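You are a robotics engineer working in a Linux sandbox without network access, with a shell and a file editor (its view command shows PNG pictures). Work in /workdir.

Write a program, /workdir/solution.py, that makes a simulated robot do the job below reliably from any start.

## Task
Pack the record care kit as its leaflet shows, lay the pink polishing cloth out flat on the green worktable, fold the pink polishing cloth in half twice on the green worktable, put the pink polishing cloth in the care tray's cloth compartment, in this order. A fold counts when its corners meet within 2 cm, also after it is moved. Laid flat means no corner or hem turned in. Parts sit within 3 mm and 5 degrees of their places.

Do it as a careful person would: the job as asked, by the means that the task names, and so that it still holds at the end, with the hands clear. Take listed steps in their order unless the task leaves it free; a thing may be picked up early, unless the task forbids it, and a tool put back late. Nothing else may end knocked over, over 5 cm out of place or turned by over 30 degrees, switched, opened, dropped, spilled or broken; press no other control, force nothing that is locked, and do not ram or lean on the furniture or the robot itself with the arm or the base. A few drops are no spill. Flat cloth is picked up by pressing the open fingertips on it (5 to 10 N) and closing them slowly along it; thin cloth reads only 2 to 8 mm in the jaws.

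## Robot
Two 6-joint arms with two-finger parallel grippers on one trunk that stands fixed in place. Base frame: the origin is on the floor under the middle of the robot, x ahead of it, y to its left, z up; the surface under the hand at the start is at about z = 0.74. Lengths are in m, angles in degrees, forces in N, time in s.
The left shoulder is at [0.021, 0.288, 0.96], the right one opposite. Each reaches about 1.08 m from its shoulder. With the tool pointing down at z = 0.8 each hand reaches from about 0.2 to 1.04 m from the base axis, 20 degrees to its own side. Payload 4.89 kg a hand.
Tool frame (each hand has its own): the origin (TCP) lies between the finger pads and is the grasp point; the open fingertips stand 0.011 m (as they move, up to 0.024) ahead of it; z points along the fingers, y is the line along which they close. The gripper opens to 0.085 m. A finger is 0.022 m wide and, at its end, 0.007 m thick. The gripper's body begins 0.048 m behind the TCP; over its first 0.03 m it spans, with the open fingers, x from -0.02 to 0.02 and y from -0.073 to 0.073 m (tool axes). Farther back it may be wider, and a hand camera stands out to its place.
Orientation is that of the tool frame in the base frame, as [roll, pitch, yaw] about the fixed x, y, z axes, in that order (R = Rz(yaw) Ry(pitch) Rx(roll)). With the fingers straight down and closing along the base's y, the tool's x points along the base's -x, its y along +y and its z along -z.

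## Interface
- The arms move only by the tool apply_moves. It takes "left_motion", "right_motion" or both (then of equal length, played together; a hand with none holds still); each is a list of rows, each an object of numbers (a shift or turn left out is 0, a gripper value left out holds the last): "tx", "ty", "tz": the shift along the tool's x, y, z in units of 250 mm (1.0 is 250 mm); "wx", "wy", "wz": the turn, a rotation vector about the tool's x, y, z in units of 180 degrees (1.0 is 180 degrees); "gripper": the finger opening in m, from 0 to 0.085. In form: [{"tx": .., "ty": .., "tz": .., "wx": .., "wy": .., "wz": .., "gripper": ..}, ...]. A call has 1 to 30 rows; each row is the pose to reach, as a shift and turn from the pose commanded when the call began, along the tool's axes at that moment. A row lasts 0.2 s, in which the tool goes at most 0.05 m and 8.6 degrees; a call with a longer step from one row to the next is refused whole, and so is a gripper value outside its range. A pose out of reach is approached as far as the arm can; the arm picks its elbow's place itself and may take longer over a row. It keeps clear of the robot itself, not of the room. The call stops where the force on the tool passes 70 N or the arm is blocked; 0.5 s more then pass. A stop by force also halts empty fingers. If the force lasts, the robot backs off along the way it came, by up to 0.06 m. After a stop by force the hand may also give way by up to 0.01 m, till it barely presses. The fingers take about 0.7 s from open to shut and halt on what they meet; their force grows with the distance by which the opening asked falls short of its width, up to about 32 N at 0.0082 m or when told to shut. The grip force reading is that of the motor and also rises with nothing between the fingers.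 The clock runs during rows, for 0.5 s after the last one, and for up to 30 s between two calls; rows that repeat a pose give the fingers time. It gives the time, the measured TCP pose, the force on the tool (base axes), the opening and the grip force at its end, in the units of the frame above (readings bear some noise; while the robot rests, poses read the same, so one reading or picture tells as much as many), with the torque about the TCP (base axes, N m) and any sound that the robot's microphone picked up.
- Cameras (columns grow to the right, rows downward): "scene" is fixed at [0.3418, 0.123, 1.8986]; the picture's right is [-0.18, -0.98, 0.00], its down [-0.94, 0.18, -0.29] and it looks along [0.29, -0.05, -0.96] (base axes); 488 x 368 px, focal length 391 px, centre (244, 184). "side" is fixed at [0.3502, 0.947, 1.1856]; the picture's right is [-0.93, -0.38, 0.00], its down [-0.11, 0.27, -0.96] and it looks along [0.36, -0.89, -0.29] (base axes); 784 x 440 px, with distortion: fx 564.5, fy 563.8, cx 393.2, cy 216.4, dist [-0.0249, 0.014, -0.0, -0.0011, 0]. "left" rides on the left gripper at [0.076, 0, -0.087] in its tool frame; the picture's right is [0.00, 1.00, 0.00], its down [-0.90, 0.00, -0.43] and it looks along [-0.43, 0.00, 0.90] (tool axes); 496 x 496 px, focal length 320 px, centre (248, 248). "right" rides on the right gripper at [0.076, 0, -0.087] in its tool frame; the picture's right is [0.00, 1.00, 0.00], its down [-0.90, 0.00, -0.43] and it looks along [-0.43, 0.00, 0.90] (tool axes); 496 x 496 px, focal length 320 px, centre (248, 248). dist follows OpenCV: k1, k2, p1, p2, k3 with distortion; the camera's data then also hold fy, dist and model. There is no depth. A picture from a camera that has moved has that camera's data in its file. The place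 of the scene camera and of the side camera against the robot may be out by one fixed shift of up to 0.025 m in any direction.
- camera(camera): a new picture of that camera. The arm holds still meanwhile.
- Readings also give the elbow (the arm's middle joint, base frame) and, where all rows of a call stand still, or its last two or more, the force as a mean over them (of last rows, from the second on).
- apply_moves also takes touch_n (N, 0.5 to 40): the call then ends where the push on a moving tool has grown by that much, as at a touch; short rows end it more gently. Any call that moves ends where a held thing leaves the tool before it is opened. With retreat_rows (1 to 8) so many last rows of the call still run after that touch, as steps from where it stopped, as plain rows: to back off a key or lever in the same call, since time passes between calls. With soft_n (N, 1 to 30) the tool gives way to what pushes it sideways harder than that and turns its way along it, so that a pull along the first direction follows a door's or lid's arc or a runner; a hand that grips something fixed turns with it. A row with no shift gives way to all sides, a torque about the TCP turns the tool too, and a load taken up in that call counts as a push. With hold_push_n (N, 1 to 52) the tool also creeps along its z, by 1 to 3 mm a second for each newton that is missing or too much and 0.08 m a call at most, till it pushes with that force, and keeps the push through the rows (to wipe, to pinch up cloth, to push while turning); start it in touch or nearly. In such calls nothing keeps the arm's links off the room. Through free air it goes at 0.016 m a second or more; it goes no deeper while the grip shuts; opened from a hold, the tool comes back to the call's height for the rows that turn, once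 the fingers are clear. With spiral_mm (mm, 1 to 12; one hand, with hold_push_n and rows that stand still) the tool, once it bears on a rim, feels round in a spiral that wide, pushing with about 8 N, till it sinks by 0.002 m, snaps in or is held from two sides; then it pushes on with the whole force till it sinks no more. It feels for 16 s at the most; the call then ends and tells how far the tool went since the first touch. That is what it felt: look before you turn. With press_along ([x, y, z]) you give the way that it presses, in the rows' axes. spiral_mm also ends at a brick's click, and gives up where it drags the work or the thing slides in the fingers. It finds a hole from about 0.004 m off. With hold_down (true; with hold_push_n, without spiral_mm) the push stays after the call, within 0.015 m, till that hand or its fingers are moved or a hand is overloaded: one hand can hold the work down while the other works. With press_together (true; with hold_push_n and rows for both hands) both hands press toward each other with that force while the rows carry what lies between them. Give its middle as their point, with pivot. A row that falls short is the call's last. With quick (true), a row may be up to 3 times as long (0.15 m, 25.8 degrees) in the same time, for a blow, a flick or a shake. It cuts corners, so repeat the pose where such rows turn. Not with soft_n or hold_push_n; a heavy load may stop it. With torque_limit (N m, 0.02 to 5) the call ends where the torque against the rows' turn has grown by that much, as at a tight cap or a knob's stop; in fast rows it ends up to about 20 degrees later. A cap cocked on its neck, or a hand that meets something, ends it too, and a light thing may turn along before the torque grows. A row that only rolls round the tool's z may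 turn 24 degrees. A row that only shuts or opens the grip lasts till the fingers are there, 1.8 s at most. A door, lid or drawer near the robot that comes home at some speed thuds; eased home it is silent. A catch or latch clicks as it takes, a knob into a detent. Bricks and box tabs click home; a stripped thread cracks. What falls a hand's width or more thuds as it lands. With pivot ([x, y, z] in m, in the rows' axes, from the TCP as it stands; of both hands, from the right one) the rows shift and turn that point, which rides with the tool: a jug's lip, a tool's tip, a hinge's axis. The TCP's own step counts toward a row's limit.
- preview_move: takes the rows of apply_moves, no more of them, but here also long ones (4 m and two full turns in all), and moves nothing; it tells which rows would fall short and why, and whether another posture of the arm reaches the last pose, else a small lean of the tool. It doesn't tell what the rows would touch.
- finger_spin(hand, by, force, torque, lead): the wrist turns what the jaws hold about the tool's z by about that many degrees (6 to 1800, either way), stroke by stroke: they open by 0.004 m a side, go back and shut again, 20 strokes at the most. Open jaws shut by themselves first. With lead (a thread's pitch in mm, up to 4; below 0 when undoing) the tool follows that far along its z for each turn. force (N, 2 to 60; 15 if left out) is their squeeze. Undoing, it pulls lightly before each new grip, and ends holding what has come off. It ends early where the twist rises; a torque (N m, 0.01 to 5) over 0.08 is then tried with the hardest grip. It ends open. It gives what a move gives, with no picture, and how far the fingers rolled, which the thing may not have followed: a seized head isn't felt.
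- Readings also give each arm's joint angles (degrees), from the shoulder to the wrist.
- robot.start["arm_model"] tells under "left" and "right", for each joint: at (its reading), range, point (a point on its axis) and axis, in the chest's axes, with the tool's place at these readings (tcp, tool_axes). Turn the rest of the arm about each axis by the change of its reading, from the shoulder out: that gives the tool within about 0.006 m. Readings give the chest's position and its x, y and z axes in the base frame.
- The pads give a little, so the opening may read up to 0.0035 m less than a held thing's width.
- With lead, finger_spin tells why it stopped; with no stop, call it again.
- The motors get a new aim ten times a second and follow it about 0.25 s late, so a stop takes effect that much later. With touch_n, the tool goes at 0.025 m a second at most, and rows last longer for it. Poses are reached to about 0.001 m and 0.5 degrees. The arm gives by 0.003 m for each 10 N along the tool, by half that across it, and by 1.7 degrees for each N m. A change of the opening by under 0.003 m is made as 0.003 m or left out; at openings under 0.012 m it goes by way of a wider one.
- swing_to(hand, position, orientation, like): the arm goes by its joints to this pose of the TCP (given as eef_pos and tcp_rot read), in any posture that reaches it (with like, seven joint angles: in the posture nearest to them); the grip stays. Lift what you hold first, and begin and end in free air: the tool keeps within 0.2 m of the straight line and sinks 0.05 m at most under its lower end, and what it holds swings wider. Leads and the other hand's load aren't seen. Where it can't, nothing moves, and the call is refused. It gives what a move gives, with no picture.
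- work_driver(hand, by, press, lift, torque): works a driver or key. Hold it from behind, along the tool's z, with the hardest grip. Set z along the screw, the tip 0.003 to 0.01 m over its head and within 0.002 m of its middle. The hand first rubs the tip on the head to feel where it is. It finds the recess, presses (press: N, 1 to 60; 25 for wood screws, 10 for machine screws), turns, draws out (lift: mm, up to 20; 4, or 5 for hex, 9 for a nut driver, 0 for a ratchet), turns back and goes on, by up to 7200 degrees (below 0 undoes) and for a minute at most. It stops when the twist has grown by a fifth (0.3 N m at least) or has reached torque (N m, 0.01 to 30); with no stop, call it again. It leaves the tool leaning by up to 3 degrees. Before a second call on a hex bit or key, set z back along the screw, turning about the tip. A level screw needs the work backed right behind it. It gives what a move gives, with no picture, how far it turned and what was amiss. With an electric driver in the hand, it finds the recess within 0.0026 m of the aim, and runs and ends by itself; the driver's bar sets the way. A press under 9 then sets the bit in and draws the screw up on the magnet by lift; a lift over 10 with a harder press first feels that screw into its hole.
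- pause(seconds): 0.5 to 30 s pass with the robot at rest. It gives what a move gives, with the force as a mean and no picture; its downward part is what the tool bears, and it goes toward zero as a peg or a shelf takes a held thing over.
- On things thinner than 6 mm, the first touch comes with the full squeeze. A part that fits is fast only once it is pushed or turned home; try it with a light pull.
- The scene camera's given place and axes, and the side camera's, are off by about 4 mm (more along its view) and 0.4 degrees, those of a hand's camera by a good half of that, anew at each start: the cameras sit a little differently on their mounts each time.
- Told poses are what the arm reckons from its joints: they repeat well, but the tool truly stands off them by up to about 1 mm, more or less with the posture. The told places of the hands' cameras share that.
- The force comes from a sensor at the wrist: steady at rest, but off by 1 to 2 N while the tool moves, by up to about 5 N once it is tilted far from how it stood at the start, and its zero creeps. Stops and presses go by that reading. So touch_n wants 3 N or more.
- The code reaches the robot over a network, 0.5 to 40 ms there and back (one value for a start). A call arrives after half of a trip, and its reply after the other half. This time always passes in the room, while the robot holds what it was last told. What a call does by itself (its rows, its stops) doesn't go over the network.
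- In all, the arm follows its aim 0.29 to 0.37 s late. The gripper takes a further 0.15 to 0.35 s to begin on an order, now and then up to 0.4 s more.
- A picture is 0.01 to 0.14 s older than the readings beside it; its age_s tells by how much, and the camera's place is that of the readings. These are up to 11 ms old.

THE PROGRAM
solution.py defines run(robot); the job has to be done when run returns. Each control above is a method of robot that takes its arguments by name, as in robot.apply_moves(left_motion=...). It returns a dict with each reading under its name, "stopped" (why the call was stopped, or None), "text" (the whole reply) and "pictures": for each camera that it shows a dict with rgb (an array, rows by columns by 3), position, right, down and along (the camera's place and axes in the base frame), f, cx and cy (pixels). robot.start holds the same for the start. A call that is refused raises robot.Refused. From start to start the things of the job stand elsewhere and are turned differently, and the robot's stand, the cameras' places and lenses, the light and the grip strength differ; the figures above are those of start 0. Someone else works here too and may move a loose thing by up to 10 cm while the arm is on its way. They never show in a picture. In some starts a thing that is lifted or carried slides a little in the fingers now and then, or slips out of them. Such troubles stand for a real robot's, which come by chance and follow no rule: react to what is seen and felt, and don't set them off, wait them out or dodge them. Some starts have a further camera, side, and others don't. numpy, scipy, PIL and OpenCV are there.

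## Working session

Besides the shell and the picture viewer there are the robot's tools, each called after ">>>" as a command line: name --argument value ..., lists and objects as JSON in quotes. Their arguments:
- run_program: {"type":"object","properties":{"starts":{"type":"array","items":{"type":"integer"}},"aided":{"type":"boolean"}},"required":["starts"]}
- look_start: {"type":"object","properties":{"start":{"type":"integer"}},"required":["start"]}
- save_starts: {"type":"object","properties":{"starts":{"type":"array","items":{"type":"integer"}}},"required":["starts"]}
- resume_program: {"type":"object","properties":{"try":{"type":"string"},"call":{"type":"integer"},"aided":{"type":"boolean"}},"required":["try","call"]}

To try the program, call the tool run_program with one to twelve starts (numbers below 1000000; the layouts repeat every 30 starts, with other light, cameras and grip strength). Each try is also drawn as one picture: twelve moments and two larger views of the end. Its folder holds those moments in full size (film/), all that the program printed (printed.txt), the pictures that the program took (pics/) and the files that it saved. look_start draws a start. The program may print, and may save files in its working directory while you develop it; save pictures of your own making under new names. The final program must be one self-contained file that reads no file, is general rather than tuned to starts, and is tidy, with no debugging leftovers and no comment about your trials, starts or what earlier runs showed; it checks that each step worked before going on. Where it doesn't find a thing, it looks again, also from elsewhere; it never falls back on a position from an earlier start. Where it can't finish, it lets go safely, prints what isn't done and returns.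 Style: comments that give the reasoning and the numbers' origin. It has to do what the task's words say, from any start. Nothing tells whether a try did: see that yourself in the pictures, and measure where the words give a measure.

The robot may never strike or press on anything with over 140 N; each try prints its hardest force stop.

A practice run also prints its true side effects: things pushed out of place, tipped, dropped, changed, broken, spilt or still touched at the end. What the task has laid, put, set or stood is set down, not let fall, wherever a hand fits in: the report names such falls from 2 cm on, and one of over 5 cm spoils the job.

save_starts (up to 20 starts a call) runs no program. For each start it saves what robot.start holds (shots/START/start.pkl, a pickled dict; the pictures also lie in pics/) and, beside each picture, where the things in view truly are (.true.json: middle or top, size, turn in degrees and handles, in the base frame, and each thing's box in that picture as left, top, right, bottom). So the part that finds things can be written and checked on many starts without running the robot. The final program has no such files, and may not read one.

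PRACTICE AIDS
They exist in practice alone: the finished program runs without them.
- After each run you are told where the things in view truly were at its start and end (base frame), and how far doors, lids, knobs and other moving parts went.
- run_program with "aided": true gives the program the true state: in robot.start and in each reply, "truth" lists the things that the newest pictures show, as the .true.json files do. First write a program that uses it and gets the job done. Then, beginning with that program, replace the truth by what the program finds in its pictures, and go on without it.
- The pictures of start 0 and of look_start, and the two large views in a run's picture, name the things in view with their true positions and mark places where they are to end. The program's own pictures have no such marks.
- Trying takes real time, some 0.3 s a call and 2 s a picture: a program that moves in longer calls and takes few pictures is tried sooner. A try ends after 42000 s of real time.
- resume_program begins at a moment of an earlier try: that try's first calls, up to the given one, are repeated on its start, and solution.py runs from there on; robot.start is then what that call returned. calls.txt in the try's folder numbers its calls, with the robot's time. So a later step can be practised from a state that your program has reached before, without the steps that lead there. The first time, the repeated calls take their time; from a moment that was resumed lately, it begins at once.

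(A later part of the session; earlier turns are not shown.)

```bash
cd /workdir; ls; wc -l src/*; cat src/00_head.py src/10_arms.py
```

```text
dev
pics
runs
shots
solution.py
src
start0
t1.py
t2.py
   93 src/00_head.py
  135 src/10_arms.py
   55 src/18_colour.py
  157 src/20_view.py
   30 src/25_kit.py
  125 src/30_shape.py
   28 src/32_parts.py
   32 src/40_fit.py
   96 src/42_tray.py
  174 src/44_search.py
  156 src/50_bench.py
  279 src/55_pack.py
 1360 total
"""Pack the record care kit, lay the polishing cloth flat, fold it twice and stow it.

Lengths are in metres and angles in degrees; poses are 4 x 4 matrices in the base frame.
"""
import collections
import copy
import functools
import itertools

import cv2
import numpy as np
from scipy import ndimage, optimize
from scipy.spatial.transform import Rotation

HANDS = ("left", "right")
UP = np.array([0.0, 0.0, 1.0])


class GiveUp(Exception):
    """A step cannot be finished; the message says what is left undone."""


# ------------------------------------------------------------------------------------------------
# Geometry
# ------------------------------------------------------------------------------------------------

def unit(vector):
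    vector = np.asarray(vector, float)
    return vector / np.maximum(np.linalg.norm(vector, axis=-1, keepdims=True), 1e-12)


def dist(a, b):
    return np.linalg.norm(np.asarray(a) - np.asarray(b), axis=-1)


def wrap(angle, period=360.0):
    return (angle + period / 2) % period - period / 2


def bearing(vector):
    return np.degrees(np.arctan2(vector[1], vector[0]))


def toward(angle):
    """The level unit vector with that bearing, as (x, y)."""
    return np.array([np.cos(np.radians(angle)), np.sin(np.radians(angle))])


def spin(axis, angle):
    return Rotation.from_rotvec(unit(axis) * np.radians(angle)).as_matrix()


def angle_between(a, b):
    return np.degrees(np.arccos(np.clip(unit(a) @ unit(b), -1.0, 1.0)))


def swing(a, b):
    """The smallest rotation that takes direction a to direction b."""
    axis = np.cross(a, b)
    return spin(axis if np.linalg.norm(axis) > 1e-9 else [1, 0, 0], angle_between(a, b))


def pose(position, rotation=np.eye(3)):
    result = np.eye(4)
    result[:3, :3], result[:3, 3] = rotation, position
    return result


def shifted(frame, shift):
    return pose(frame[:3, 3] + shift, frame[:3, :3])


def at_height(frame, z):
    return pose([*frame[:2, 3], z], frame[:3, :3])


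def apply(frame, points):
    return np.asarray(points) @ frame[:3, :3].T + frame[:3, 3]


def inverse(frame):
    return pose(-frame[:3, :3].T @ frame[:3, 3], frame[:3, :3].T)


def nudged(frame, change):
    """The frame shifted by change[:3] and turned about its own origin by the vector change[3:]."""
    return pose(frame[:3, 3] + change[:3], Rotation.from_rotvec(change[3:]).as_matrix() @ frame[:3, :3])


def turn_between(a, b):
    return np.degrees(Rotation.from_matrix(a[:3, :3].T @ b[:3, :3]).magnitude())


# ------------------------------------------------------------------------------------------------
# Arms
# ------------------------------------------------------------------------------------------------

DOWN = np.diag([-1.0, 1.0, -1.0])   # fingers down, closing along y, camera on the robot's side
WIDE_OPEN = 0.085
WRIST_OFFSET = 0.133                # the wrist lies this far beside the arm's plane (arm_model)
WRIST_RANGE = 168.0                 # the last joint has +-175 degrees


def tool(position, yaw=0.0, lean=(0.0, 0.0)):
    """Fingers down, turned by yaw; lean is a level vector (degrees long) that the body tips toward."""
    return pose(position, spin([-lean[1], lean[0], 0], np.hypot(*lean)) @ spin(UP, yaw) @ DOWN)


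def fingertip(opening):
    """How far the fingertips stand ahead of the TCP: 11 mm open, 24 mm shut, on a 57 mm link's arc."""
    link = 0.05715
    return 0.024 - link * (0.9957 - np.sqrt(1 - ((opening / 2 - 0.0053) / link) ** 2))


class Arms:
    """Moves the hands through base-frame poses. Rows count from the last commanded pose, so that is kept."""

    def __init__(self, robot):
        self.robot = robot
        self.reply = robot.start
        self.axis = {hand: np.array(robot.start["arm_model"][hand]["point"][0][:2]) for hand in HANDS}
        self.aim = {hand: self.pose(hand) for hand in HANDS}

    def pose(self, hand):
        rotation = Rotation.from_euler("xyz", self.reply[hand + "_tcp_rot"], degrees=True)
        return pose(self.reply[hand + "_eef_pos"], rotation.as_matrix())

    def gap(self, hand):
        return self.reply[hand + "_finger_gap"]

    def force(self, hand):
        return np.array(self.reply[hand + "_ft_force"])

    def slack_yaw(self, hand, position):
        """The yaw at which the wrist's last joint is in the middle of its range there."""
        reach = np.asarray(position)[:2] - self.axis[hand]
        beside = np.degrees(np.arcsin(min(WRIST_OFFSET / np.linalg.norm(reach), 0.9)))
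        return bearing(reach) + (beside if hand == "left" else -beside)

    def split(self, hand, frame):
        """A tool pose's lean (a rotation vector) and its yaw, unwrapped into the wrist's range."""
        lean = swing(UP, -frame[:3, 2])
        middle = self.slack_yaw(hand, frame[:3, 3])
        yaw = bearing(-(lean.T @ frame[:3, 0]))
        return Rotation.from_matrix(lean).as_rotvec(), middle + wrap(yaw - middle)

    def wrist_allows(self, hand, frame):
        return abs(self.split(hand, frame)[1] - self.slack_yaw(hand, frame[:3, 3])) < WRIST_RANGE

    def rows_needed(self, hand, start, goal, step, turn):
        (lean_a, yaw_a), (lean_b, yaw_b) = self.split(hand, start), self.split(hand, goal)
        sweep = np.degrees(dist(lean_a, lean_b)), abs(yaw_b - yaw_a)
        angle = np.hypot(*sweep) + 0.4 * min(sweep)
        return max(1, int(np.ceil(max(dist(start[:3, 3], goal[:3, 3]) / step, angle / turn))))

    def line(self, hand, start, goal, count):
        """Poses on the straight way to the goal; the yaw goes round the way that the wrist can."""
        (lean_a, yaw_a), (lean_b, yaw_b) = self.split(hand, start), self.split(hand, goal)
        return [pose(start[:3, 3] + s * (goal[:3, 3] - start[:3, 3]),
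                     Rotation.from_rotvec(lean_a + s * (lean_b - lean_a)).as_matrix()
                     @ spin(UP, yaw_a + s * (yaw_b - yaw_a)) @ DOWN)
                for s in np.arange(1, count + 1) / count]

    def route(self, goals, step=0.048, turn=8.2):
        """For each hand, poses through its list of goals; both hands reach each goal together."""
        goals = {hand: way if isinstance(way, list) else [way] for hand, way in goals.items()}
        tracks = {hand: [self.aim[hand]] for hand in goals}
        for leg in zip(*goals.values()):
            count = max(self.rows_needed(hand, tracks[hand][-1], goal, step, turn)
                        for hand, goal in zip(goals, leg))
            for hand, goal in zip(goals, leg):
                tracks[hand] += self.line(hand, tracks[hand][-1], goal, count)
        return {hand: track[1:] for hand, track in tracks.items()}

    def rows(self, hand, track, openings=None):
        rows = []
        for index, frame in enumerate(track):
            change = inverse(self.aim[hand]) @ frame
            values = [*change[:3, 3] / 0.25, *Rotation.from_matrix(change[:3, :3]).as_rotvec() / np.pi]
            rows.append(dict(zip(("tx", "ty", "tz", "wx", "wy", "wz"), map(float, values))))
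            if openings is not None and openings[index] is not None:
                rows[-1]["gripper"] = float(np.clip(openings[index], 0.0, WIDE_OPEN))
        return rows

    def play(self, tracks, grip=None, **options):
        """Run the tracks, a pose a row, and tell whether they were run to their end.

        grip gives a hand's opening: one value for all rows, or a list with one for each.
        """
        count = len(next(iter(tracks.values())))
        openings = {hand: value if isinstance(value, list) else [value] * count
                    for hand, value in (grip or {}).items()}
        for first in range(0, count, 30):
            chunk = slice(first, first + 30)
            motions = {hand + "_motion": self.rows(hand, track[chunk], openings.get(hand, [None] * count)[chunk])
                       for hand, track in tracks.items()}
            self.reply = self.robot.apply_moves(**motions, **options)
            goals = {hand: track[chunk][-1] for hand, track in tracks.items()}
            # A row that falls short ends the call without notice, so the poses are compared.
            arrived = not self.reply["stopped"] and all(
                dist(self.pose(hand)[:3, 3], goal[:3, 3]) < 0.006 and turn_between(self.pose(hand), goal) < 3
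                for hand, goal in goals.items())
            for hand, goal in goals.items():
                self.aim[hand] = goal if arrived and "hold_push_n" not in options else self.pose(hand)
            if not arrived:
                return False
        return True

    def move(self, grip=None, step=0.048, turn=8.2, settle=0, options=None, **goals):
        """Straight moves through the given poses (left=..., right=...), then `settle` rows at rest."""
        tracks = {hand: track + track[-1:] * settle for hand, track in self.route(goals, step, turn).items()}
        return self.play(tracks, grip, **(options or {}))

    def travel(self, grip=None, **goals):
        """A brisk move through free air, with a row at rest so that a picture can follow."""
        return self.move(grip, step=0.075, turn=20.0, settle=1, options={"quick": True}, **goals)

    def set_grip(self, **openings):
        return self.play({hand: [self.aim[hand]] for hand in openings}, openings)

    def can_reach(self, **goals):
        """Whether the hands would get through these poses, by the robot's own preview."""
        tracks = self.route(goals, step=0.25, turn=60.0)
        reply = self.robot.preview_move(**{hand + "_motion": self.rows(hand, track)
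                                           for hand, track in tracks.items()})
        return not any("fall short" in key for key in reply)
```

```bash
cd /workdir; cat src/18_colour.py src/20_view.py src/25_kit.py src/30_shape.py src/32_parts.py
```

```text
# ------------------------------------------------------------------------------------------------
# Colours
# ------------------------------------------------------------------------------------------------

# Each surface's usual RGB; the spread of log(R/G), log(B/G) and log brightness; and the correlation
# of the first two. Sampled from hand-camera pictures in varied light, shade and glare.
COLOURS = {
    "table": ((117, 136, 114), (0.04, 0.05, 0.22), -0.7),
    "board": ((168, 148, 123), (0.04, 0.05, 0.22), -0.8),
    "wood": ((160, 117, 78), (0.04, 0.07, 0.25), -0.8),
    "foam": ((78, 73, 71), (0.04, 0.05, 0.18), -0.8),
    "pink": ((135, 60, 80), (0.12, 0.08, 0.35), 0.5),
    "green": ((54, 98, 56), (0.16, 0.09, 0.30), -0.1),
    "lime": ((186, 201, 74), (0.05, 0.16, 0.20), 0.2),
    "walnut": ((100, 72, 57), (0.06, 0.06, 0.32), -0.7),
    "velvet": ((50, 30, 30), (0.12, 0.08, 0.35), 0.0),
    "purple": ((105, 70, 135), (0.12, 0.23, 0.38), 0.8),
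    "black": ((40, 36, 34), (0.05, 0.08, 0.35), -0.7),
    "display": ((146, 145, 121), (0.04, 0.05, 0.26), -0.7),
    "silver": ((135, 128, 130), (0.05, 0.10, 0.45), -0.5),
    "red": ((156, 65, 58), (0.30, 0.08, 0.50), 0.3),
    "yellow": ((152, 120, 34), (0.05, 0.16, 0.22), -0.4),
    "orange": ((160, 82, 34), (0.09, 0.20, 0.28), -0.8),
    "blue": ((42, 71, 131), (0.11, 0.12, 0.25), -0.8),
    "brass": ((128, 90, 32), (0.08, 0.17, 0.36), -0.7),
    "white": ((181, 175, 173), (0.05, 0.06, 0.25), -0.6),
    "label": ((130, 127, 120), (0.06, 0.07, 0.28), -0.6),
}
COLOUR_NAMES = list(COLOURS)
GROUNDS = ("table", "board", "wood", "foam")


def colour_odds():
    """For each RGB (6 bits a channel) and surface: the chance that it is that one and not the ground."""
    def features(rgb):
        red, green, blue = np.log(np.asarray(rgb, np.float32) + 10).T
        return np.stack([red - green, blue - green, (red + green + blue) / 3], -1)

    grid = features(np.indices((64, 64, 64)).reshape(3, -1).T * 4 + 2)
    density = {}
    for name, (rgb, spread, correlation) in COLOURS.items():
        a, b, light = ((grid - features(rgb)) / spread).T
        away = (a * a - 2 * correlation * a * b + b * b) / (1 - correlation ** 2) + light ** 2
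        # Student's t with 6 degrees of freedom: glare and shade make long tails.
        density[name] = 0.07 * (1 + away / 6) ** -4.5 / (np.prod(spread) * np.sqrt(1 - correlation ** 2))
    # The constant stands for anything else. Parts mostly stand on the table or the board.
    any_ground = sum(density[name] for name in GROUNDS) + 0.2
    usual_ground = density["table"] + density["board"] + 0.3 * density["wood"] + 0.1 * density["foam"] + 0.1
    return np.column_stack([density[name] / (any_ground if name in GROUNDS else usual_ground + density[name])
                            for name in COLOURS]).astype(np.float32)


ODDS = colour_odds()


# ------------------------------------------------------------------------------------------------
# Pictures
# ------------------------------------------------------------------------------------------------

GAMMA = 2.2
TABLE_Z = 0.740
BOARD_Z = 0.749                     # the work board under the tray is 9 mm thick
CAMERA_IN_TOOL = pose([0.076, 0.0, -0.087],
                      np.column_stack([[0, 1, 0], unit([-0.903, 0, -0.43]), unit([-0.43, 0, 0.903])]))


def hand_blocks(opening):
    """The gripper as convex blocks in its tool frame, each given by its eight corners.

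    Pad and body sizes are those of the data sheet; the links between them thicken outward.
    """
    half, tip = opening / 2, fingertip(opening)
    knuckle = max(half + 0.031, 0.064)
    stations = [(tip, 0.011, half, half + 0.007), (tip - 0.018, 0.011, half, half + 0.009),
                (tip - 0.040, 0.015, half, half + 0.020), (-0.048, 0.020, 0.004, knuckle)]
    blocks = [[(x * width, side * y, z) for z, width, inner, outer in pair for x in (-1, 1) for y in (inner, outer)]
              for side in (-1, 1) for pair in zip(stations, stations[1:])]
    for xs, y, zs in (((-0.020, 0.020), knuckle, (-0.048, -0.078)), ((-0.040, 0.040), 0.060, (-0.078, -0.16))):
        blocks.append([(x, side * y, z) for z in zs for x in xs for side in (-1, 1)])
    return np.array(blocks)


class View:
    """A picture with its camera. `mount` corrects the told place of a hand camera."""

    def __init__(self, picture, mount=np.eye(4), opening=None):
        self.rgb = picture["rgb"].astype(np.float32)
        self.told = pose(picture["position"], np.column_stack([picture[k] for k in ("right", "down", "along")]))
        self.told[:3, :3] = Rotation.from_matrix(self.told[:3, :3]).as_matrix()
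        self.frame = self.told @ mount
        self.focal = picture["f"]
        self.centre = np.array([picture["cx"], picture["cy"]]) - 0.5
        self.clear = np.ones(self.rgb.shape[:2], np.float32)
        if opening is not None:
            for block in hand_blocks(opening)[:-1]:
                self.hide(apply(self.told @ inverse(CAMERA_IN_TOOL), block), margin=9)
        self.smooth = cv2.GaussianBlur(self.rgb, (0, 0), 1.0)
        self.light = cv2.GaussianBlur((self.rgb / 255) ** GAMMA, (0, 0), 0.8)
        self.code = ((self.smooth.astype(np.int32) >> 2) @ [4096, 64, 1]).astype(np.int32)

    def odds(self, name):
        return ODDS[self.code, COLOUR_NAMES.index(name)]

    def odds_at(self, pixels, colours):
        """The odds of these colours (by index) at these pixels; zero where the view is blocked."""
        column, row = np.moveaxis(np.clip(np.rint(pixels).astype(int), 0, len(self.code) - 1), -1, 0)
        return ODDS[self.code[row, column], colours] * self.sees(pixels)

    def grain(self):
        """Edge directions as doubled-angle vectors, of length 1 on a clear edge: sharp, and spread out."""
        across, down = (cv2.Sobel(self.smooth, -1, *order) / 8 for order in ((1, 0), (0, 1)))
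        field = np.dstack([(across ** 2 - down ** 2).mean(2), (2 * across * down).mean(2)])
        strength = np.linalg.norm(field, axis=2, keepdims=True)
        field /= strength + 0.5 * cv2.GaussianBlur(strength, (0, 0), 3.0)[..., None] + 3.0 ** 2
        return field, cv2.GaussianBlur(field, (0, 0), 1.5)

    @property
    def eye(self):
        return self.frame[:3, 3]

    def project(self, points, frame=None):
        frame = self.frame if frame is None else frame
        local = (np.asarray(points) - frame[:3, 3]) @ frame[:3, :3]
        return local[..., :2] / np.maximum(local[..., 2:], 1e-3) * self.focal + self.centre

    def on_plane(self, pixels, z):
        """Where the rays through these pixels meet the level plane at height z."""
        flat = (np.asarray(pixels, float) - self.centre) / self.focal
        rays = np.concatenate([flat, np.ones_like(flat[..., :1])], -1) @ self.frame[:3, :3].T
        return self.eye + rays * ((z - self.eye[2]) / np.minimum(rays[..., 2:], -1e-3))

    def hide(self, points, margin=3):
        """Mark the outline of something convex as blocking the view."""
        hull = cv2.convexHull(np.clip(self.project(points), -5000, 5000).astype(np.int32))
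        cv2.fillConvexPoly(self.clear, hull, 0.0)
        cv2.polylines(self.clear, [hull], True, 0.0, 2 * margin)

    @staticmethod
    def sample(image, pixels):
        """Bilinear values of an image at an array of pixels; zero outside it."""
        flat = np.asarray(pixels, np.float32).reshape(-1, 2)
        padded = np.resize(flat, (len(flat) // 1024 + 1, 1024, 2)) if len(flat) else np.zeros((1, 1, 2), np.float32)
        values = cv2.remap(image, padded, None, cv2.INTER_LINEAR)
        return values.reshape(-1, *image.shape[2:])[:len(flat)].reshape(np.shape(pixels)[:-1] + image.shape[2:])

    def sees(self, pixels):
        return self.sample(self.clear, pixels) > 0.99

    def normals(self, points, tangents):
        """Pixels of points on edges, and the edges' normals in the picture."""
        pixels = self.project(points)
        along = unit(self.project(points + 1e-4 * tangents) - pixels)
        return pixels, along[:, ::-1] * [1, -1]

    def find_edges(self, pixels, normals, reach, strength):
        """Search along each normal for the nearest strong step.

        strength turns the colour steps (point, offset, rgb) into numbers. Returns the pixels found
        and a weight for each, from 0 (nothing there) to 1.
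        """
        offsets = np.arange(-reach - 1, reach + 1.01, 0.5)
        line = pixels[:, None] + normals[:, None] * offsets[:, None]
        # The lens blurs light, not grey levels, so steps are found in linear light and then scaled back.
        light = self.sample(self.light, line)
        steps = strength((light[:, 2:] - light[:, :-2]) * 255 / GAMMA
                         / (light.mean(1, keepdims=True) + 0.005) ** (1 - 1 / GAMMA))
        offsets = offsets[2:-2]
        before, middle, after = steps[:, :-2], steps[:, 1:-1], steps[:, 2:]
        peaks = np.where((middle >= before) & (middle > after), np.maximum(middle, 0), 0)
        best = np.argmax(np.sqrt(peaks) * np.exp(-0.5 * (offsets / (0.8 * reach)) ** 2), axis=1)
        a, b, c, height = (values[np.arange(len(best)), best] for values in (before, middle, after, peaks))
        found = offsets[best] + 0.25 * (a - c) / np.minimum(a - 2 * b + c, -1e-6) * (height > 0)
        weight = height ** 2 / (height ** 2 + 5.0 ** 2)     # grain makes steps of 1 or 2 grey levels
        return pixels + normals * found[:, None], weight * self.sees(line[:, 0]) * self.sees(line[:, -1])


def robust_step(residuals, size, weights, scale, stiffness=0.0):
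    """The change of `size` numbers that best cancels residuals(change); those beyond `scale` count little."""
    base = residuals(np.zeros(size))
    slope = np.column_stack([(residuals(1e-5 * axis) - base) / 1e-5 for axis in np.eye(size)])
    change = np.zeros(size)
    for _ in range(4):
        trust = weights / (1 + ((base + slope @ change) / scale) ** 2)
        change = -np.linalg.solve(slope.T @ (slope * trust[:, None]) + np.eye(size) * (stiffness + 1e-3),
                                  slope.T @ (trust * base))
    return change


class Plan:
    """A level grid on the table, for pictures straightened to a view from above."""

    def __init__(self, low, high, cell):
        self.low, self.cell = np.array(low, float), cell
        self.shape = tuple(np.ceil((np.array(high) - self.low) / cell).astype(int))
        self.points = self.place(np.moveaxis(np.indices(self.shape), 0, -1))

    def place(self, index):
        return self.low + np.asarray(index) * self.cell

    def index(self, points):
        return (np.asarray(points)[..., :2] - self.low) / self.cell

    def read(self, image, points):
        return View.sample(image.astype(np.float32), self.index(points)[..., ::-1])

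    def straighten(self, view, image, z):
        """The image as it falls on the plane at height z, and where the view covers that plane."""
        pixels = view.project(np.dstack([self.points, np.full(self.shape, z)]))
        return view.sample(image, pixels), view.sees(pixels)


# ------------------------------------------------------------------------------------------------
# The kit
# ------------------------------------------------------------------------------------------------

# Heights in the tray. Its frame has z = 0 on the room's floor, and x along it toward the pockets.
POCKET_FLOOR, FOAM_TOP, TRAY_TOP = 0.755, 0.765, 0.773
TRAY_SIZE = np.array([0.420, 0.190])
POCKET_PLAY = 0.002                 # a pocket is this much wider than its part


def outline(size, spacing):
    """Points round a circle (size: diameter) or a rectangle (length, width), and their outward normals."""
    if len(size) == 1:
        outward = toward(np.linspace(0, 360, max(6, round(np.pi * size[0] / spacing)), endpoint=False)).T
        return outward * size[0] / 2, outward
    points, normals = [], []
    for outward in np.array([[1.0, 0], [0, 1], [-1, 0], [0, -1]]):
        count = max(2, round(abs(outward[::-1] @ size) / spacing))
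        points.append((outward / 2 + outward[::-1] * ((np.arange(count)[:, None] + 0.5) / count - 0.5)) * size)
        normals.append(np.tile(outward, (count, 1)))
    return np.vstack(points), np.vstack(normals)


def outside(size, points):
    """How far points lie outside such an outline; negative within."""
    if len(size) == 1:
        return np.hypot(points[..., 0], points[..., 1]) - size[0] / 2
    return np.maximum(abs(points[..., 0]) - size[0] / 2, abs(points[..., 1]) - size[1] / 2)


class Part:
    """One part of the kit: its shape, its pocket and where the fingers take it.

    The part's frame has its origin in the middle of its foot and z up. All figures come in mm.
    size:   (diameter,) or (length, width)
    rings:  (inset from that outline, height, colour of the band that leads to this ring) from the
            foot upward; `top` is the colour inside the last ring
    pocket: its place along and across the tray, and its turn
    grip:   (width at the grip, height of the fingertips over the foot)
    marks:  further outlines on the top, as (x, height, size, colour)
    """

    def __init__(self, name, size, rings, top, pocket, grip, marks=()):
        self.name, self.round = name, len(size) == 1
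        self.size = np.array(size) / 1000
        self.inset, self.level = np.array([ring[:2] for ring in rings], float).T / 1000
        self.colours = [ring[2] for ring in rings] + [top]
        self.height = self.level[-1]
        self.radius = np.linalg.norm(self.size) / 2
        self.pocket = pose([pocket[0] / 1000, pocket[1] / 1000, POCKET_FLOOR], spin(UP, pocket[2]))
        self.grip_width, self.grip_height = np.array(grip) / 1000
        self.marks = [(x / 1000, z / 1000, np.array(mark) / 1000, colour) for x, z, mark, colour in marks]
        self.build_edges()
        self.build_skin()

    def band_normals(self, band, outward):
        """Normals of the band that leads to that ring; the foot and the top count as bands too."""
        if band in (0, len(self.level)):
            return np.tile(UP if band else -UP, (len(outward), 1))
        rise, run = self.level[band] - self.level[band - 1], self.inset[band] - self.inset[band - 1]
        return unit(np.column_stack([outward * rise, np.full(len(outward), run)]))

    def band_points(self, band, ring_points):
        """Points in rows across that band; ring_points gives one row for an inset."""
        ends = np.column_stack([self.inset, self.level])[band - 1:band + 1]
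        count = int(np.ceil(dist(*ends) / 0.004))
        rows = ends[0] + (np.arange(count)[:, None] + 0.5) / count * (ends[1] - ends[0])
        return [np.insert(ring_points(inset), 2, z, axis=1) for inset, z in rows]

    def build_edges(self):
        """Points on all edges: place, direction, the normals of the two faces, and whether it is a crease."""
        edges = []
        for ring, (inset, z) in enumerate(zip(self.inset, self.level)):
            points, outward = outline(self.size - 2 * inset, 0.003)
            edges.append((np.insert(points, 2, z, axis=1), np.cross(UP, np.insert(outward, 2, 0, axis=1)),
                          self.band_normals(ring, outward), self.band_normals(ring + 1, outward), True))
        for x, z, size, _ in self.marks:
            points, outward = outline(size, 0.003)
            up = np.tile(UP, (len(points), 1))
            edges.append((np.insert(points + [x, 0], 2, z, axis=1),
                          np.cross(UP, np.insert(outward, 2, 0, axis=1)), up, up, True))
        # Upright edges: a box has four; a round part has many, of which only the outline shows.
        sides = 32 if self.round else 4
        faces = toward(np.arange(sides) * 360 / sides).T
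        corners = toward((np.arange(sides) + 0.5) * 360 / sides).T
        corners = corners if self.round else np.sign(corners)
        for band in range(1, len(self.level)):
            if self.level[band] - self.level[band - 1] > 0.003:
                first, second = self.band_normals(band, faces), self.band_normals(band, np.roll(faces, -1, 0))
                for row in self.band_points(band, lambda inset: corners * (self.size / 2 - inset)):
                    edges.append((row, unit(np.cross(first, second)), first, second, not self.round))
        self.edge, self.edge_way, self.edge_face, self.edge_other = (
            np.vstack([edge[k] for edge in edges]) for k in range(4))
        self.crease = np.concatenate([np.full(len(edge[0]), edge[4]) for edge in edges])

    def build_skin(self):
        """Points all over the surface, with their normals and colours."""
        patches = []
        around, outward = outline(self.size, 0.005)
        for band in range(1, len(self.level)):
            if dist(*np.column_stack([self.inset, self.level])[band - 1:band + 1]) > 0.0025:
                for row in self.band_points(band, lambda inset: around * (1 - 2 * inset / self.size)):
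                    patches.append((row, self.band_normals(band, outward), [self.colours[band]] * len(row)))
        grid = np.array(list(itertools.product(np.arange(-12, 13) * 0.004, repeat=2)))
        for band, ring in ((0, 0), (len(self.level), -1)):
            points = grid[outside(self.size - 2 * self.inset[ring], grid) < -0.001]
            colours = np.array([self.colours[band]] * len(points), object)
            for x, _, size, colour in self.marks if band else ():
                colours[outside(size, points - [x, 0]) < 0] = colour
            patches.append((np.insert(points, 2, self.level[ring], axis=1), self.band_normals(band, points), colours))
        self.skin, self.skin_normal = (np.vstack([patch[k] for patch in patches]) for k in range(2))
        self.skin_colour = np.array([COLOUR_NAMES.index(name) for patch in patches for name in patch[2]])
        self.main_colour = np.bincount(self.skin_colour).argmax()

    def distance(self, points):
        """Distance of points (in the part's frame) from the part; each band counts with its wider end."""
        across = outside(self.size, points)[..., None] + np.minimum(self.inset[1:], self.inset[:-1])
        above = np.maximum(points[..., 2:] - self.level[1:], self.level[:-1] - points[..., 2:])
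        inside = np.minimum(np.maximum(across, above), 0)
        return (np.hypot(np.maximum(across, 0), np.maximum(above, 0)) + inside).min(-1)

    def unhidden(self, points, eye):
        """Which surface points the part itself leaves in sight, found by stepping along their rays."""
        steps = points[:, None] + unit(eye - points)[:, None] * np.geomspace(0.002, 0.05, 9)[:, None]
        depth = outside(self.size, steps) + np.interp(steps[..., 2], self.level, self.inset)
        return ~((depth < -0.0004) & (steps[..., 2] > 0.0003) & (steps[..., 2] < self.height - 0.0003)).any(1)

    def edges_from(self, eye):
        """Points and directions of the edges that show from there (all in the part's frame)."""
        front, other = (((eye - self.edge) * face).sum(1) > 0 for face in (self.edge_face, self.edge_other))
        shown = np.flatnonzero((front != other) | (front & self.crease))
        shown = shown[self.unhidden(self.edge[shown], eye)]
        return self.edge[shown], self.edge_way[shown]

    def skin_from(self, eye):
        """Surface points that show from there, their colours, and how squarely each faces the eye."""
        facing = (unit(eye - self.skin) * self.skin_normal).sum(1)
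        shown = np.flatnonzero(facing > 0.2)
        shown = shown[self.unhidden(self.skin[shown], eye)]
        return self.skin[shown], self.skin_colour[shown], facing[shown]

    def seated(self):
        """The part without the foot that its pocket hides."""
        other = copy.copy(self)
        for names in (("edge", "edge_way", "edge_face", "edge_other", "crease"), ("skin", "skin_normal", "skin_colour")):
            shown = getattr(self, names[0])[:, 2] > FOAM_TOP - POCKET_FLOOR + 0.001
            for name in names:
                setattr(other, name, getattr(self, name)[shown])
        return other

    def middle(self, frame):
        return apply(frame, UP * self.height / 2)


# In the order of the leaflet (its steps 2, 3 and 4). Shapes and pockets are measured in close-ups.
KIT = [
    Part("bubble level", (32,), [(0.2, 0, "green"), (0.2, 22, "green"), (4, 22, "green")], "lime",
         pocket=(179, -62, 0), grip=(32, 12), marks=[(0, 22, (5.6,), "white")]),
    Part("record brush", (102, 34), [(2, 0, "velvet"), (0.5, 5, "velvet"), (0.2, 28, "walnut"), (2.5, 32, "walnut")],
         "walnut", pocket=(86, -62, 0), grip=(34, 14)),
    Part("gel pot", (42,), [(0.8, 0, "purple"), (0, 24.5, "purple"), (1.2, 26, "purple")], "purple",
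         pocket=(-6, -60, 0), grip=(42, 13)),
    Part("stylus scale", (66, 36), [(0.4, 0, "black"), (0, 21, "black")], "black",
         pocket=(159, 0, 0), grip=(36, 12), marks=[(19, 22, (20,), "white"), (-12, 22, (32, 22), "display")]),
    Part("record weight", (56,), [(0.4, 0, "silver"), (0, 14, "silver"), (2, 16, "silver"), (12, 17, "silver"),
                                  (12, 35, "silver"), (15, 38, "silver")], "silver",
         pocket=(64, -2, 0), grip=(32, 20)),
    Part("stylus box", (40, 26), [(0.2, 0, "red"), (0.2, 25.5, "red")], "red",
         pocket=(-8, -2, 90), grip=(26, 13)),
    Part("stylus brush", (18,), [(0, 0, "yellow"), (0, 39, "yellow"), (3, 40.5, "yellow"), (3, 49, "black")], "black",
         pocket=(174, 58, 0), grip=(18, 20)),
    Part("orange bottle", (24,), [(0.3, 0, "orange"), (0, 11, "orange"), (0, 33, "label"), (0, 37.5, "orange"),
                                  (5, 44, "orange"), (5, 54.5, "white")], "white",
         pocket=(116, 58, 0), grip=(24, 18)),
    Part("blue bottle", (36,), [(0.3, 0, "blue"), (0, 19, "blue"), (0, 56.5, "label"), (0, 64.5, "blue"),
                                (7.5, 75.5, "blue"), (7.5, 94.5, "white")], "white",
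         pocket=(54, 58, 0), grip=(36, 42)),
    Part("spindle adapter", (38,), [(0.2, 0, "brass"), (0, 22.5, "brass"), (12, 32, "brass")], "brass",
         pocket=(-6, 58, 0), grip=(38, 12)),
]
```

```bash
cd /workdir; cat src/40_fit.py src/42_tray.py src/44_search.py
```

```text
def step_size(steps):
    return np.linalg.norm(steps, axis=-1) / np.sqrt(3)


def match_edges(part, frame, view, reach):
    """The part's edge points in that view, each with the step found for it, its normal and a weight."""
    points, ways = part.edges_from(apply(inverse(frame), view.eye))
    pixels, normals = view.normals(apply(frame, points), ways @ frame[:3, :3].T)
    found, weight = view.find_edges(pixels, normals, reach, step_size)
    return points, found, normals, weight


def refine(part, frame, views, free=(0, 1, 2, 3, 4, 5), reaches=(5, 3, 2, 2)):
    """Draw the part's edges onto those in the pictures; `free` picks among shifts and turns."""
    lift = pose(UP * part.height / 2)
    basis = np.eye(6)[list(free)]
    for reach in reaches:
        matches = [match_edges(part, frame, view, reach) for view in views]

        def moved(change):
            return nudged(frame @ lift, change @ basis) @ inverse(lift)

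        def residuals(change):
            trial = moved(change)
            return np.concatenate([((view.project(apply(trial, points)) - found) * normals).sum(1)
                                   for view, (points, found, normals, _) in zip(views, matches)])

        weights = np.concatenate([match[3] for match in matches])
        frame = moved(robust_step(residuals, len(basis), weights, reach / 3, basis @ [2e5, 2e5, 2e5, 100, 100, 100]))
    return frame


# ------------------------------------------------------------------------------------------------
# Finding the tray
# ------------------------------------------------------------------------------------------------

# The tray's two dark bays as (middle along it, size, height of the bay's floor).
FOAM_BAY = (0.084, np.array([0.240, 0.178]), FOAM_TOP)
CLOTH_BAY = (-0.121, np.array([0.166, 0.178]), POCKET_FLOOR)
WORK_AREA = ((0.15, -0.75), (1.00, 0.80))       # what the two hands reach of the table


def tray_recesses(filled):
    """Each recess whose outline shows: its frame, size, floor and rim height, and +1 if its floor is the dark side."""
    pockets = [(part.pocket, part.size + POCKET_PLAY, POCKET_FLOOR, FOAM_TOP, -1)
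               for part in KIT if part not in filled]
    return pockets + [(pose([x, 0, 0]), size, floor, TRAY_TOP, 1) for x, size, floor in (FOAM_BAY, CLOTH_BAY)]


def match_tray(frame, view, reach, filled):
    """Like match_edges, for the borders between the tray's light wood and its dark foam."""
    eye = apply(inverse(frame), view.eye)
    points, outwards, signs, trust = [], [], [], []
    for place, size, floor, rim, sign in tray_recesses(filled):
        ring, outward = outline(size, 0.005 if sign < 0 else 0.008)
        ring, outward = apply(place, np.insert(ring, 2, 0, axis=1)), np.insert(outward, 2, 0, axis=1) @ place[:3, :3].T
        # On the near side the rim hides the wall; on the far side the border is the wall's foot.
        near = ((eye - ring) * outward).sum(1) > 0
        ring[:, 2], other = np.where(near, rim, floor), np.where(near, floor, rim)
        through = ring + (eye - ring) * ((other - ring[:, 2]) / (eye[2] - ring[:, 2]))[:, None]
        shown = outside(size, apply(inverse(place), through)) < 1e-4
        points.append(ring[shown])
        outwards.append(outward[shown])
        signs.append(np.full(shown.sum(), sign))
        trust.append(np.where(near | (sign < 0), 1.0, 0.3)[shown])     # a wooden wall in shade gives a weak step
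    points, outwards, signs, trust = map(np.concatenate, (points, outwards, signs, trust))
    pixels, normals = view.normals(apply(frame, points), np.cross(UP, outwards) @ frame[:3, :3].T)
    outward_pixels = view.project(apply(frame, points + 0.001 * outwards)) - pixels
    normals *= (np.sign((outward_pixels * normals).sum(1)) * signs)[:, None]
    found, weight = view.find_edges(pixels, normals, reach, lambda steps: steps @ [0.8, 0.0, -0.5])
    return points, found, normals, weight * trust, view.sees(pixels) * trust


def refine_tray(frame, views, filled=(), reaches=(7, 4, 3, 2, 2), mount=None):
    """Fit the tray's place to the views, and with `mount` the camera's seat on the hand as well.

    Returns the tray's frame, the mount, and the share of the borders in view that were met.
    """
    for reach in reaches:
        matches = [match_tray(frame, view, reach, filled) for view in views]

        def moved(change):
            return (nudged(frame, np.array([change[0], change[1], 0, 0, 0, change[2]])),
                    None if mount is None else nudged(mount, change[3:]))

        def residuals(change):
            trial, seat = moved(change)
            return np.concatenate([
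                ((view.project(apply(trial, points), None if seat is None else view.told @ seat) - found) * normals).sum(1)
                for view, (points, found, normals, _, _) in zip(views, matches)])

        size = 3 if mount is None else 9
        weights = np.concatenate([match[3] for match in matches])
        change = robust_step(residuals, size, weights, reach / 4, np.array([1e4, 1e4, 1e2, *[1e4] * 3, *[1e3] * 3])[:size])
        met = weights @ (abs(residuals(change)) < 1.0) / max(sum(match[4].sum() for match in matches), 25.0)
        frame, mount = moved(change)
        for view in views if mount is not None else ():
            view.frame = view.told @ mount
    return frame, mount, met


def search_tray(views, filled=(), near=None):
    """Slide and turn a drawing of the tray (light wood, dark foam) over the straightened views."""
    plan = Plan(*WORK_AREA, 0.003)
    total, cover = np.zeros((2, *plan.shape), np.float32)
    for view in views:
        image, seen = plan.straighten(view, view.odds("wood") + 0.3 * view.odds("board") - view.odds("foam"), 0.764)
        total, cover = total + image * seen, cover + seen
    image = total / np.maximum(cover, 1)
    stencil = Plan((-0.246, -0.246), (0.247, 0.247), plan.cell)
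    drawing = np.where(outside(TRAY_SIZE, stencil.points) < 0, 1.5, 0.0)
    for x, size, _ in (FOAM_BAY, CLOTH_BAY):
        drawing[outside(size, stencil.points - [x, 0]) < 0] = -1
    for part in KIT:
        within = outside(part.size, (stencil.points - part.pocket[:2, 3]) @ part.pocket[:2, :2]) < 0
        drawing[within] = 0 if part in filled else 1.5
    middle = tuple(stencil.index([0, 0]))
    padded = np.pad(image, int(middle[0]))
    best = []
    for yaw in np.arange(0, 360, 4.0) if near is None else bearing(near[:2, 0]) + np.arange(-48, 49, 4.0):
        turned = cv2.warpAffine(drawing.astype(np.float32), cv2.getRotationMatrix2D(middle, yaw, 1), stencil.shape)
        scores = cv2.matchTemplate(padded, turned, cv2.TM_CCORR)
        cell = np.unravel_index(scores.argmax(), scores.shape)
        best.append((scores.max(), yaw, plan.place(cell)))
    _, yaw, place = max(best, key=lambda entry: entry[0])
    return pose([*place, 0], spin(UP, yaw))


# ------------------------------------------------------------------------------------------------
# Finding the parts
# ------------------------------------------------------------------------------------------------

def likeness(part, frame, views, shifts=np.zeros((1, 3)), sharp=True):
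    """How well the views show the part there, for each shift; about 2 for a true sighting.

    Its colours count up to 1 and its edges a little more. Its own colour all round it counts against.
    """
    total, cover = 0.0, 0.0
    for view in views:
        eye = apply(inverse(frame), view.eye)
        points, colours, facing = (values[::1 if sharp else 3] for values in part.skin_from(eye))
        pixels = view.project(apply(frame, points) + shifts[:, None])
        weight = facing / np.bincount(colours, facing)[colours] ** 0.6      # small marks tell much
        total = total + view.odds_at(pixels, colours) @ weight / weight.sum()
        cover = cover + view.sees(pixels) @ facing / facing.sum()

        points, ways = (values[::1 if sharp else 2] for values in part.edges_from(eye))
        drawn, normal = view.normals(apply(frame, points), ways @ frame[:3, :3].T)
        pixels = view.project(apply(frame, points) + shifts[:, None])
        doubled = np.column_stack([normal[:, 0] ** 2 - normal[:, 1] ** 2, 2 * normal[:, 0] * normal[:, 1]])
        edges = (view.sample(view.grain[0 if sharp else 1], pixels) * doubled).sum(-1) * view.sees(pixels)

        outward = toward(np.arange(0, 360, 20))
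        around = pixels[:, (drawn @ outward).argmax(0)] + 5 * outward.T
        total = total + 2 * edges.mean(1) - view.odds_at(around, part.main_colour).mean(1)
    return total / np.maximum(cover, 0.7)


def resting(part, place, rotation, ground):
    """The part's frame with its middle over that place and its lowest point on the ground."""
    middle = UP * part.height / 2
    rise = -((part.edge - middle) @ rotation[2]).min()
    return pose(np.array([*place[:2], ground + rise]) - rotation @ middle, rotation)


def attitudes(part, tumbled):
    """Ways in which the part may rest: standing, and if `tumbled` lying or upside down."""
    headings = [spin(UP, yaw) for yaw in np.arange(0, 360, 15.0)]
    distinct = headings[:1] if part.round else headings if part.marks else headings[:12]
    if not tumbled:
        return distinct
    sides = [spin([0, 1, 0], 90)] if part.round else [spin([1, 0, 0], 90)]
    return ([heading @ side for side in sides for heading in headings]
            + [heading @ spin([1, 0, 0], 180) for heading in distinct[:12]])


def square_of_shifts(span, step):
    steps = np.arange(-span, span + step / 2, step)
    return np.array([(x, y, 0) for x in steps for y in steps])


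def slide(part, frames, views, shifts):
    """Each frame at its best shift, as (score, frame), best first."""
    results = []
    for frame in frames:
        scores = likeness(part, frame, views, shifts, sharp=False)
        results.append((scores.max(), shifted(frame, shifts[scores.argmax()])))
    return sorted(results, key=lambda result: -result[0])


def plausible_score(part, frame, views, grounds):
    """Likeness, less a toll for floating, sinking or leaning."""
    lowest = apply(frame, part.edge)[:, 2].min()
    astray = max(min(grounds) - 0.002 - lowest, lowest - max(grounds) - 0.002, 0)
    tilt = angle_between(frame[:3, 2], UP)
    toll = np.interp(tilt, [0, 0.1, 40, 70, 110, 150], [0, 0.12, 0.12, 0.2, 0.2, 0.4])
    return likeness(part, frame, views)[0] - 20 * astray - toll


def fit_part(part, frames, views, grounds):
    """The best pose near one of these frames, as (score, frame). A part may lean on an edge, so tilts are tried too."""
    nearby = square_of_shifts(0.006, 0.002)
    ranked = slide(part, frames, views, nearby)[:3]
    middle, rotation = part.middle(ranked[0][1]), ranked[0][1][:3, :3]
    standing = angle_between(rotation[:, 2], UP) < 45
    level = swing(rotation[:, 2], UP) @ rotation
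    if standing:
        leaning = [resting(part, middle, spin([*toward(heading), 0], tilt) @ level, min(grounds))
                   for tilt in ((13, 26) if part.radius < 0.025 else (14,)) for heading in range(0, 360, 30)]
        ranked += slide(part, leaning, views, nearby)[:3]
    fits = [refine(part, frame, views, reaches=(4, 3, 2, 2)) for _, frame in ranked]
    if standing:
        # Set square on a ground, as most parts stand, it has fewer unknowns and is found more exactly.
        fits = [frame for frame in fits if angle_between(frame[:3, 2], UP) > 5]
        for ground in grounds:
            frame = slide(part, [resting(part, middle, level, ground)], views, 1.5 * nearby)[0][1]
            fits.append(refine(part, frame, views, (0, 1, 5), (4, 3, 2, 2)))
    return max(((plausible_score(part, frame, views, grounds), frame) for frame in fits), key=lambda fit: fit[0])


def colour_peaks(part, views, plan, allowed, count):
    """Spots of about the part's size that have its colours. Glare may spoil a view, so the best one counts too."""
    names = {name for name in part.colours if name not in ("white", "label", "velvet")}
    names = names - {"black"} if len(names) > 1 else names
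    width = part.size.min() / plan.cell
    heats = []
    for view in views:
        image, seen = plan.straighten(view, np.max([view.odds(name) for name in names], 0), BOARD_Z + 0.02)
        image = image * seen * allowed
        heats.append(cv2.GaussianBlur(image, (0, 0), 0.3 * width) - cv2.GaussianBlur(image, (0, 0), 1.2 * width))
    heat = np.sort(heats, axis=0)[-2:].mean(0) * allowed
    peaks = []
    while len(peaks) < count and heat.max() > 0.05:
        peaks.append((heat.max(), plan.place(np.unravel_index(heat.argmax(), plan.shape))))
        heat[dist(plan.points, peaks[-1][1]) < part.radius + 0.012] = 0
    return [place for _, place in peaks]


def grounds_at(place, tray):
    """The heights on which something may rest there."""
    beyond = outside(TRAY_SIZE, apply(inverse(tray), [*place[:2], 0]))
    return (TABLE_Z, BOARD_Z) if beyond > 0.01 else (BOARD_Z, POCKET_FLOOR, FOAM_TOP)


def table_outline(views, plan):
    """Where the table top is: the hull of everything green that lies at its height."""
    green = np.zeros(plan.shape, bool)
    for view in views:
        image, seen = plan.straighten(view, view.odds("table"), TABLE_Z)
        green |= ndimage.binary_opening(seen & (image > 0.7), iterations=3)
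    mask = np.zeros(plan.shape, np.uint8)
    if green.any():
        cv2.fillConvexPoly(mask, cv2.convexHull(np.argwhere(green)[:, ::-1].astype(np.int32)), 1)
    return mask > 0


def fit_at(part, place, views, tray):
    """The best pose of the part near that place, as (score, frame); tumbled ones only if need be."""
    grounds = grounds_at(place, tray)
    shifts = square_of_shifts(0.012 + 0.25 * max(part.height, part.size.max()), 0.003)
    fits = []
    for tumbled in (False, True):
        frames = [resting(part, place, rotation, np.mean(grounds)) for rotation in attitudes(part, tumbled)]
        fits.append(fit_part(part, [frame for _, frame in slide(part, frames, views, shifts)[:3]], views, grounds))
        if fits[-1][0] > SURE:
            break
    return max(fits, key=lambda fit: fit[0])


def search_parts(parts, views, tray, known, on_tray=False):
    """Look for these parts all over the views. Two parts can't share a place, so the best fits go first."""
    plan = Plan(*WORK_AREA, 0.003)
    points = np.dstack([plan.points, np.full(plan.shape, BOARD_Z + 0.02)])
    allowed = table_outline(views, plan) & (on_tray | (outside(TRAY_SIZE, apply(inverse(tray), points)) > 0.003))

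    def occupy(part, frame):
        near = dist(points, frame[:3, 3]) < 0.1
        allowed[near] &= part.distance(apply(inverse(frame), points[near])) > 0.004

    for other, frame in known.items():
        occupy(other, frame)
    sightings = []
    # Grey, black and brown are also the colours of glare and shade, so those parts come last.
    for part in sorted(parts, key=lambda part: {"velvet": 1, "silver": 2, "black": 3}.get(part.colours[0], 0)):
        for place in colour_peaks(part, views, plan, allowed, 4):
            score, frame = fit_at(part, place, views, tray)
            sightings.append((score, part, frame))
            if score > SURE:
                occupy(part, frame)
                break
    found = {}
    for score, part, frame in sorted(sightings, key=lambda sighting: -sighting[0]):
        free = all(dist(other.middle(there), part.middle(frame)) > 0.35 * (part.size.min() + other.size.min())
                   for other, there in {**known, **found}.items())
        if score > DOUBTFUL and part not in found and free:
            found[part] = frame
    return found


SURE, DOUBTFUL = 1.6, 0.8
```

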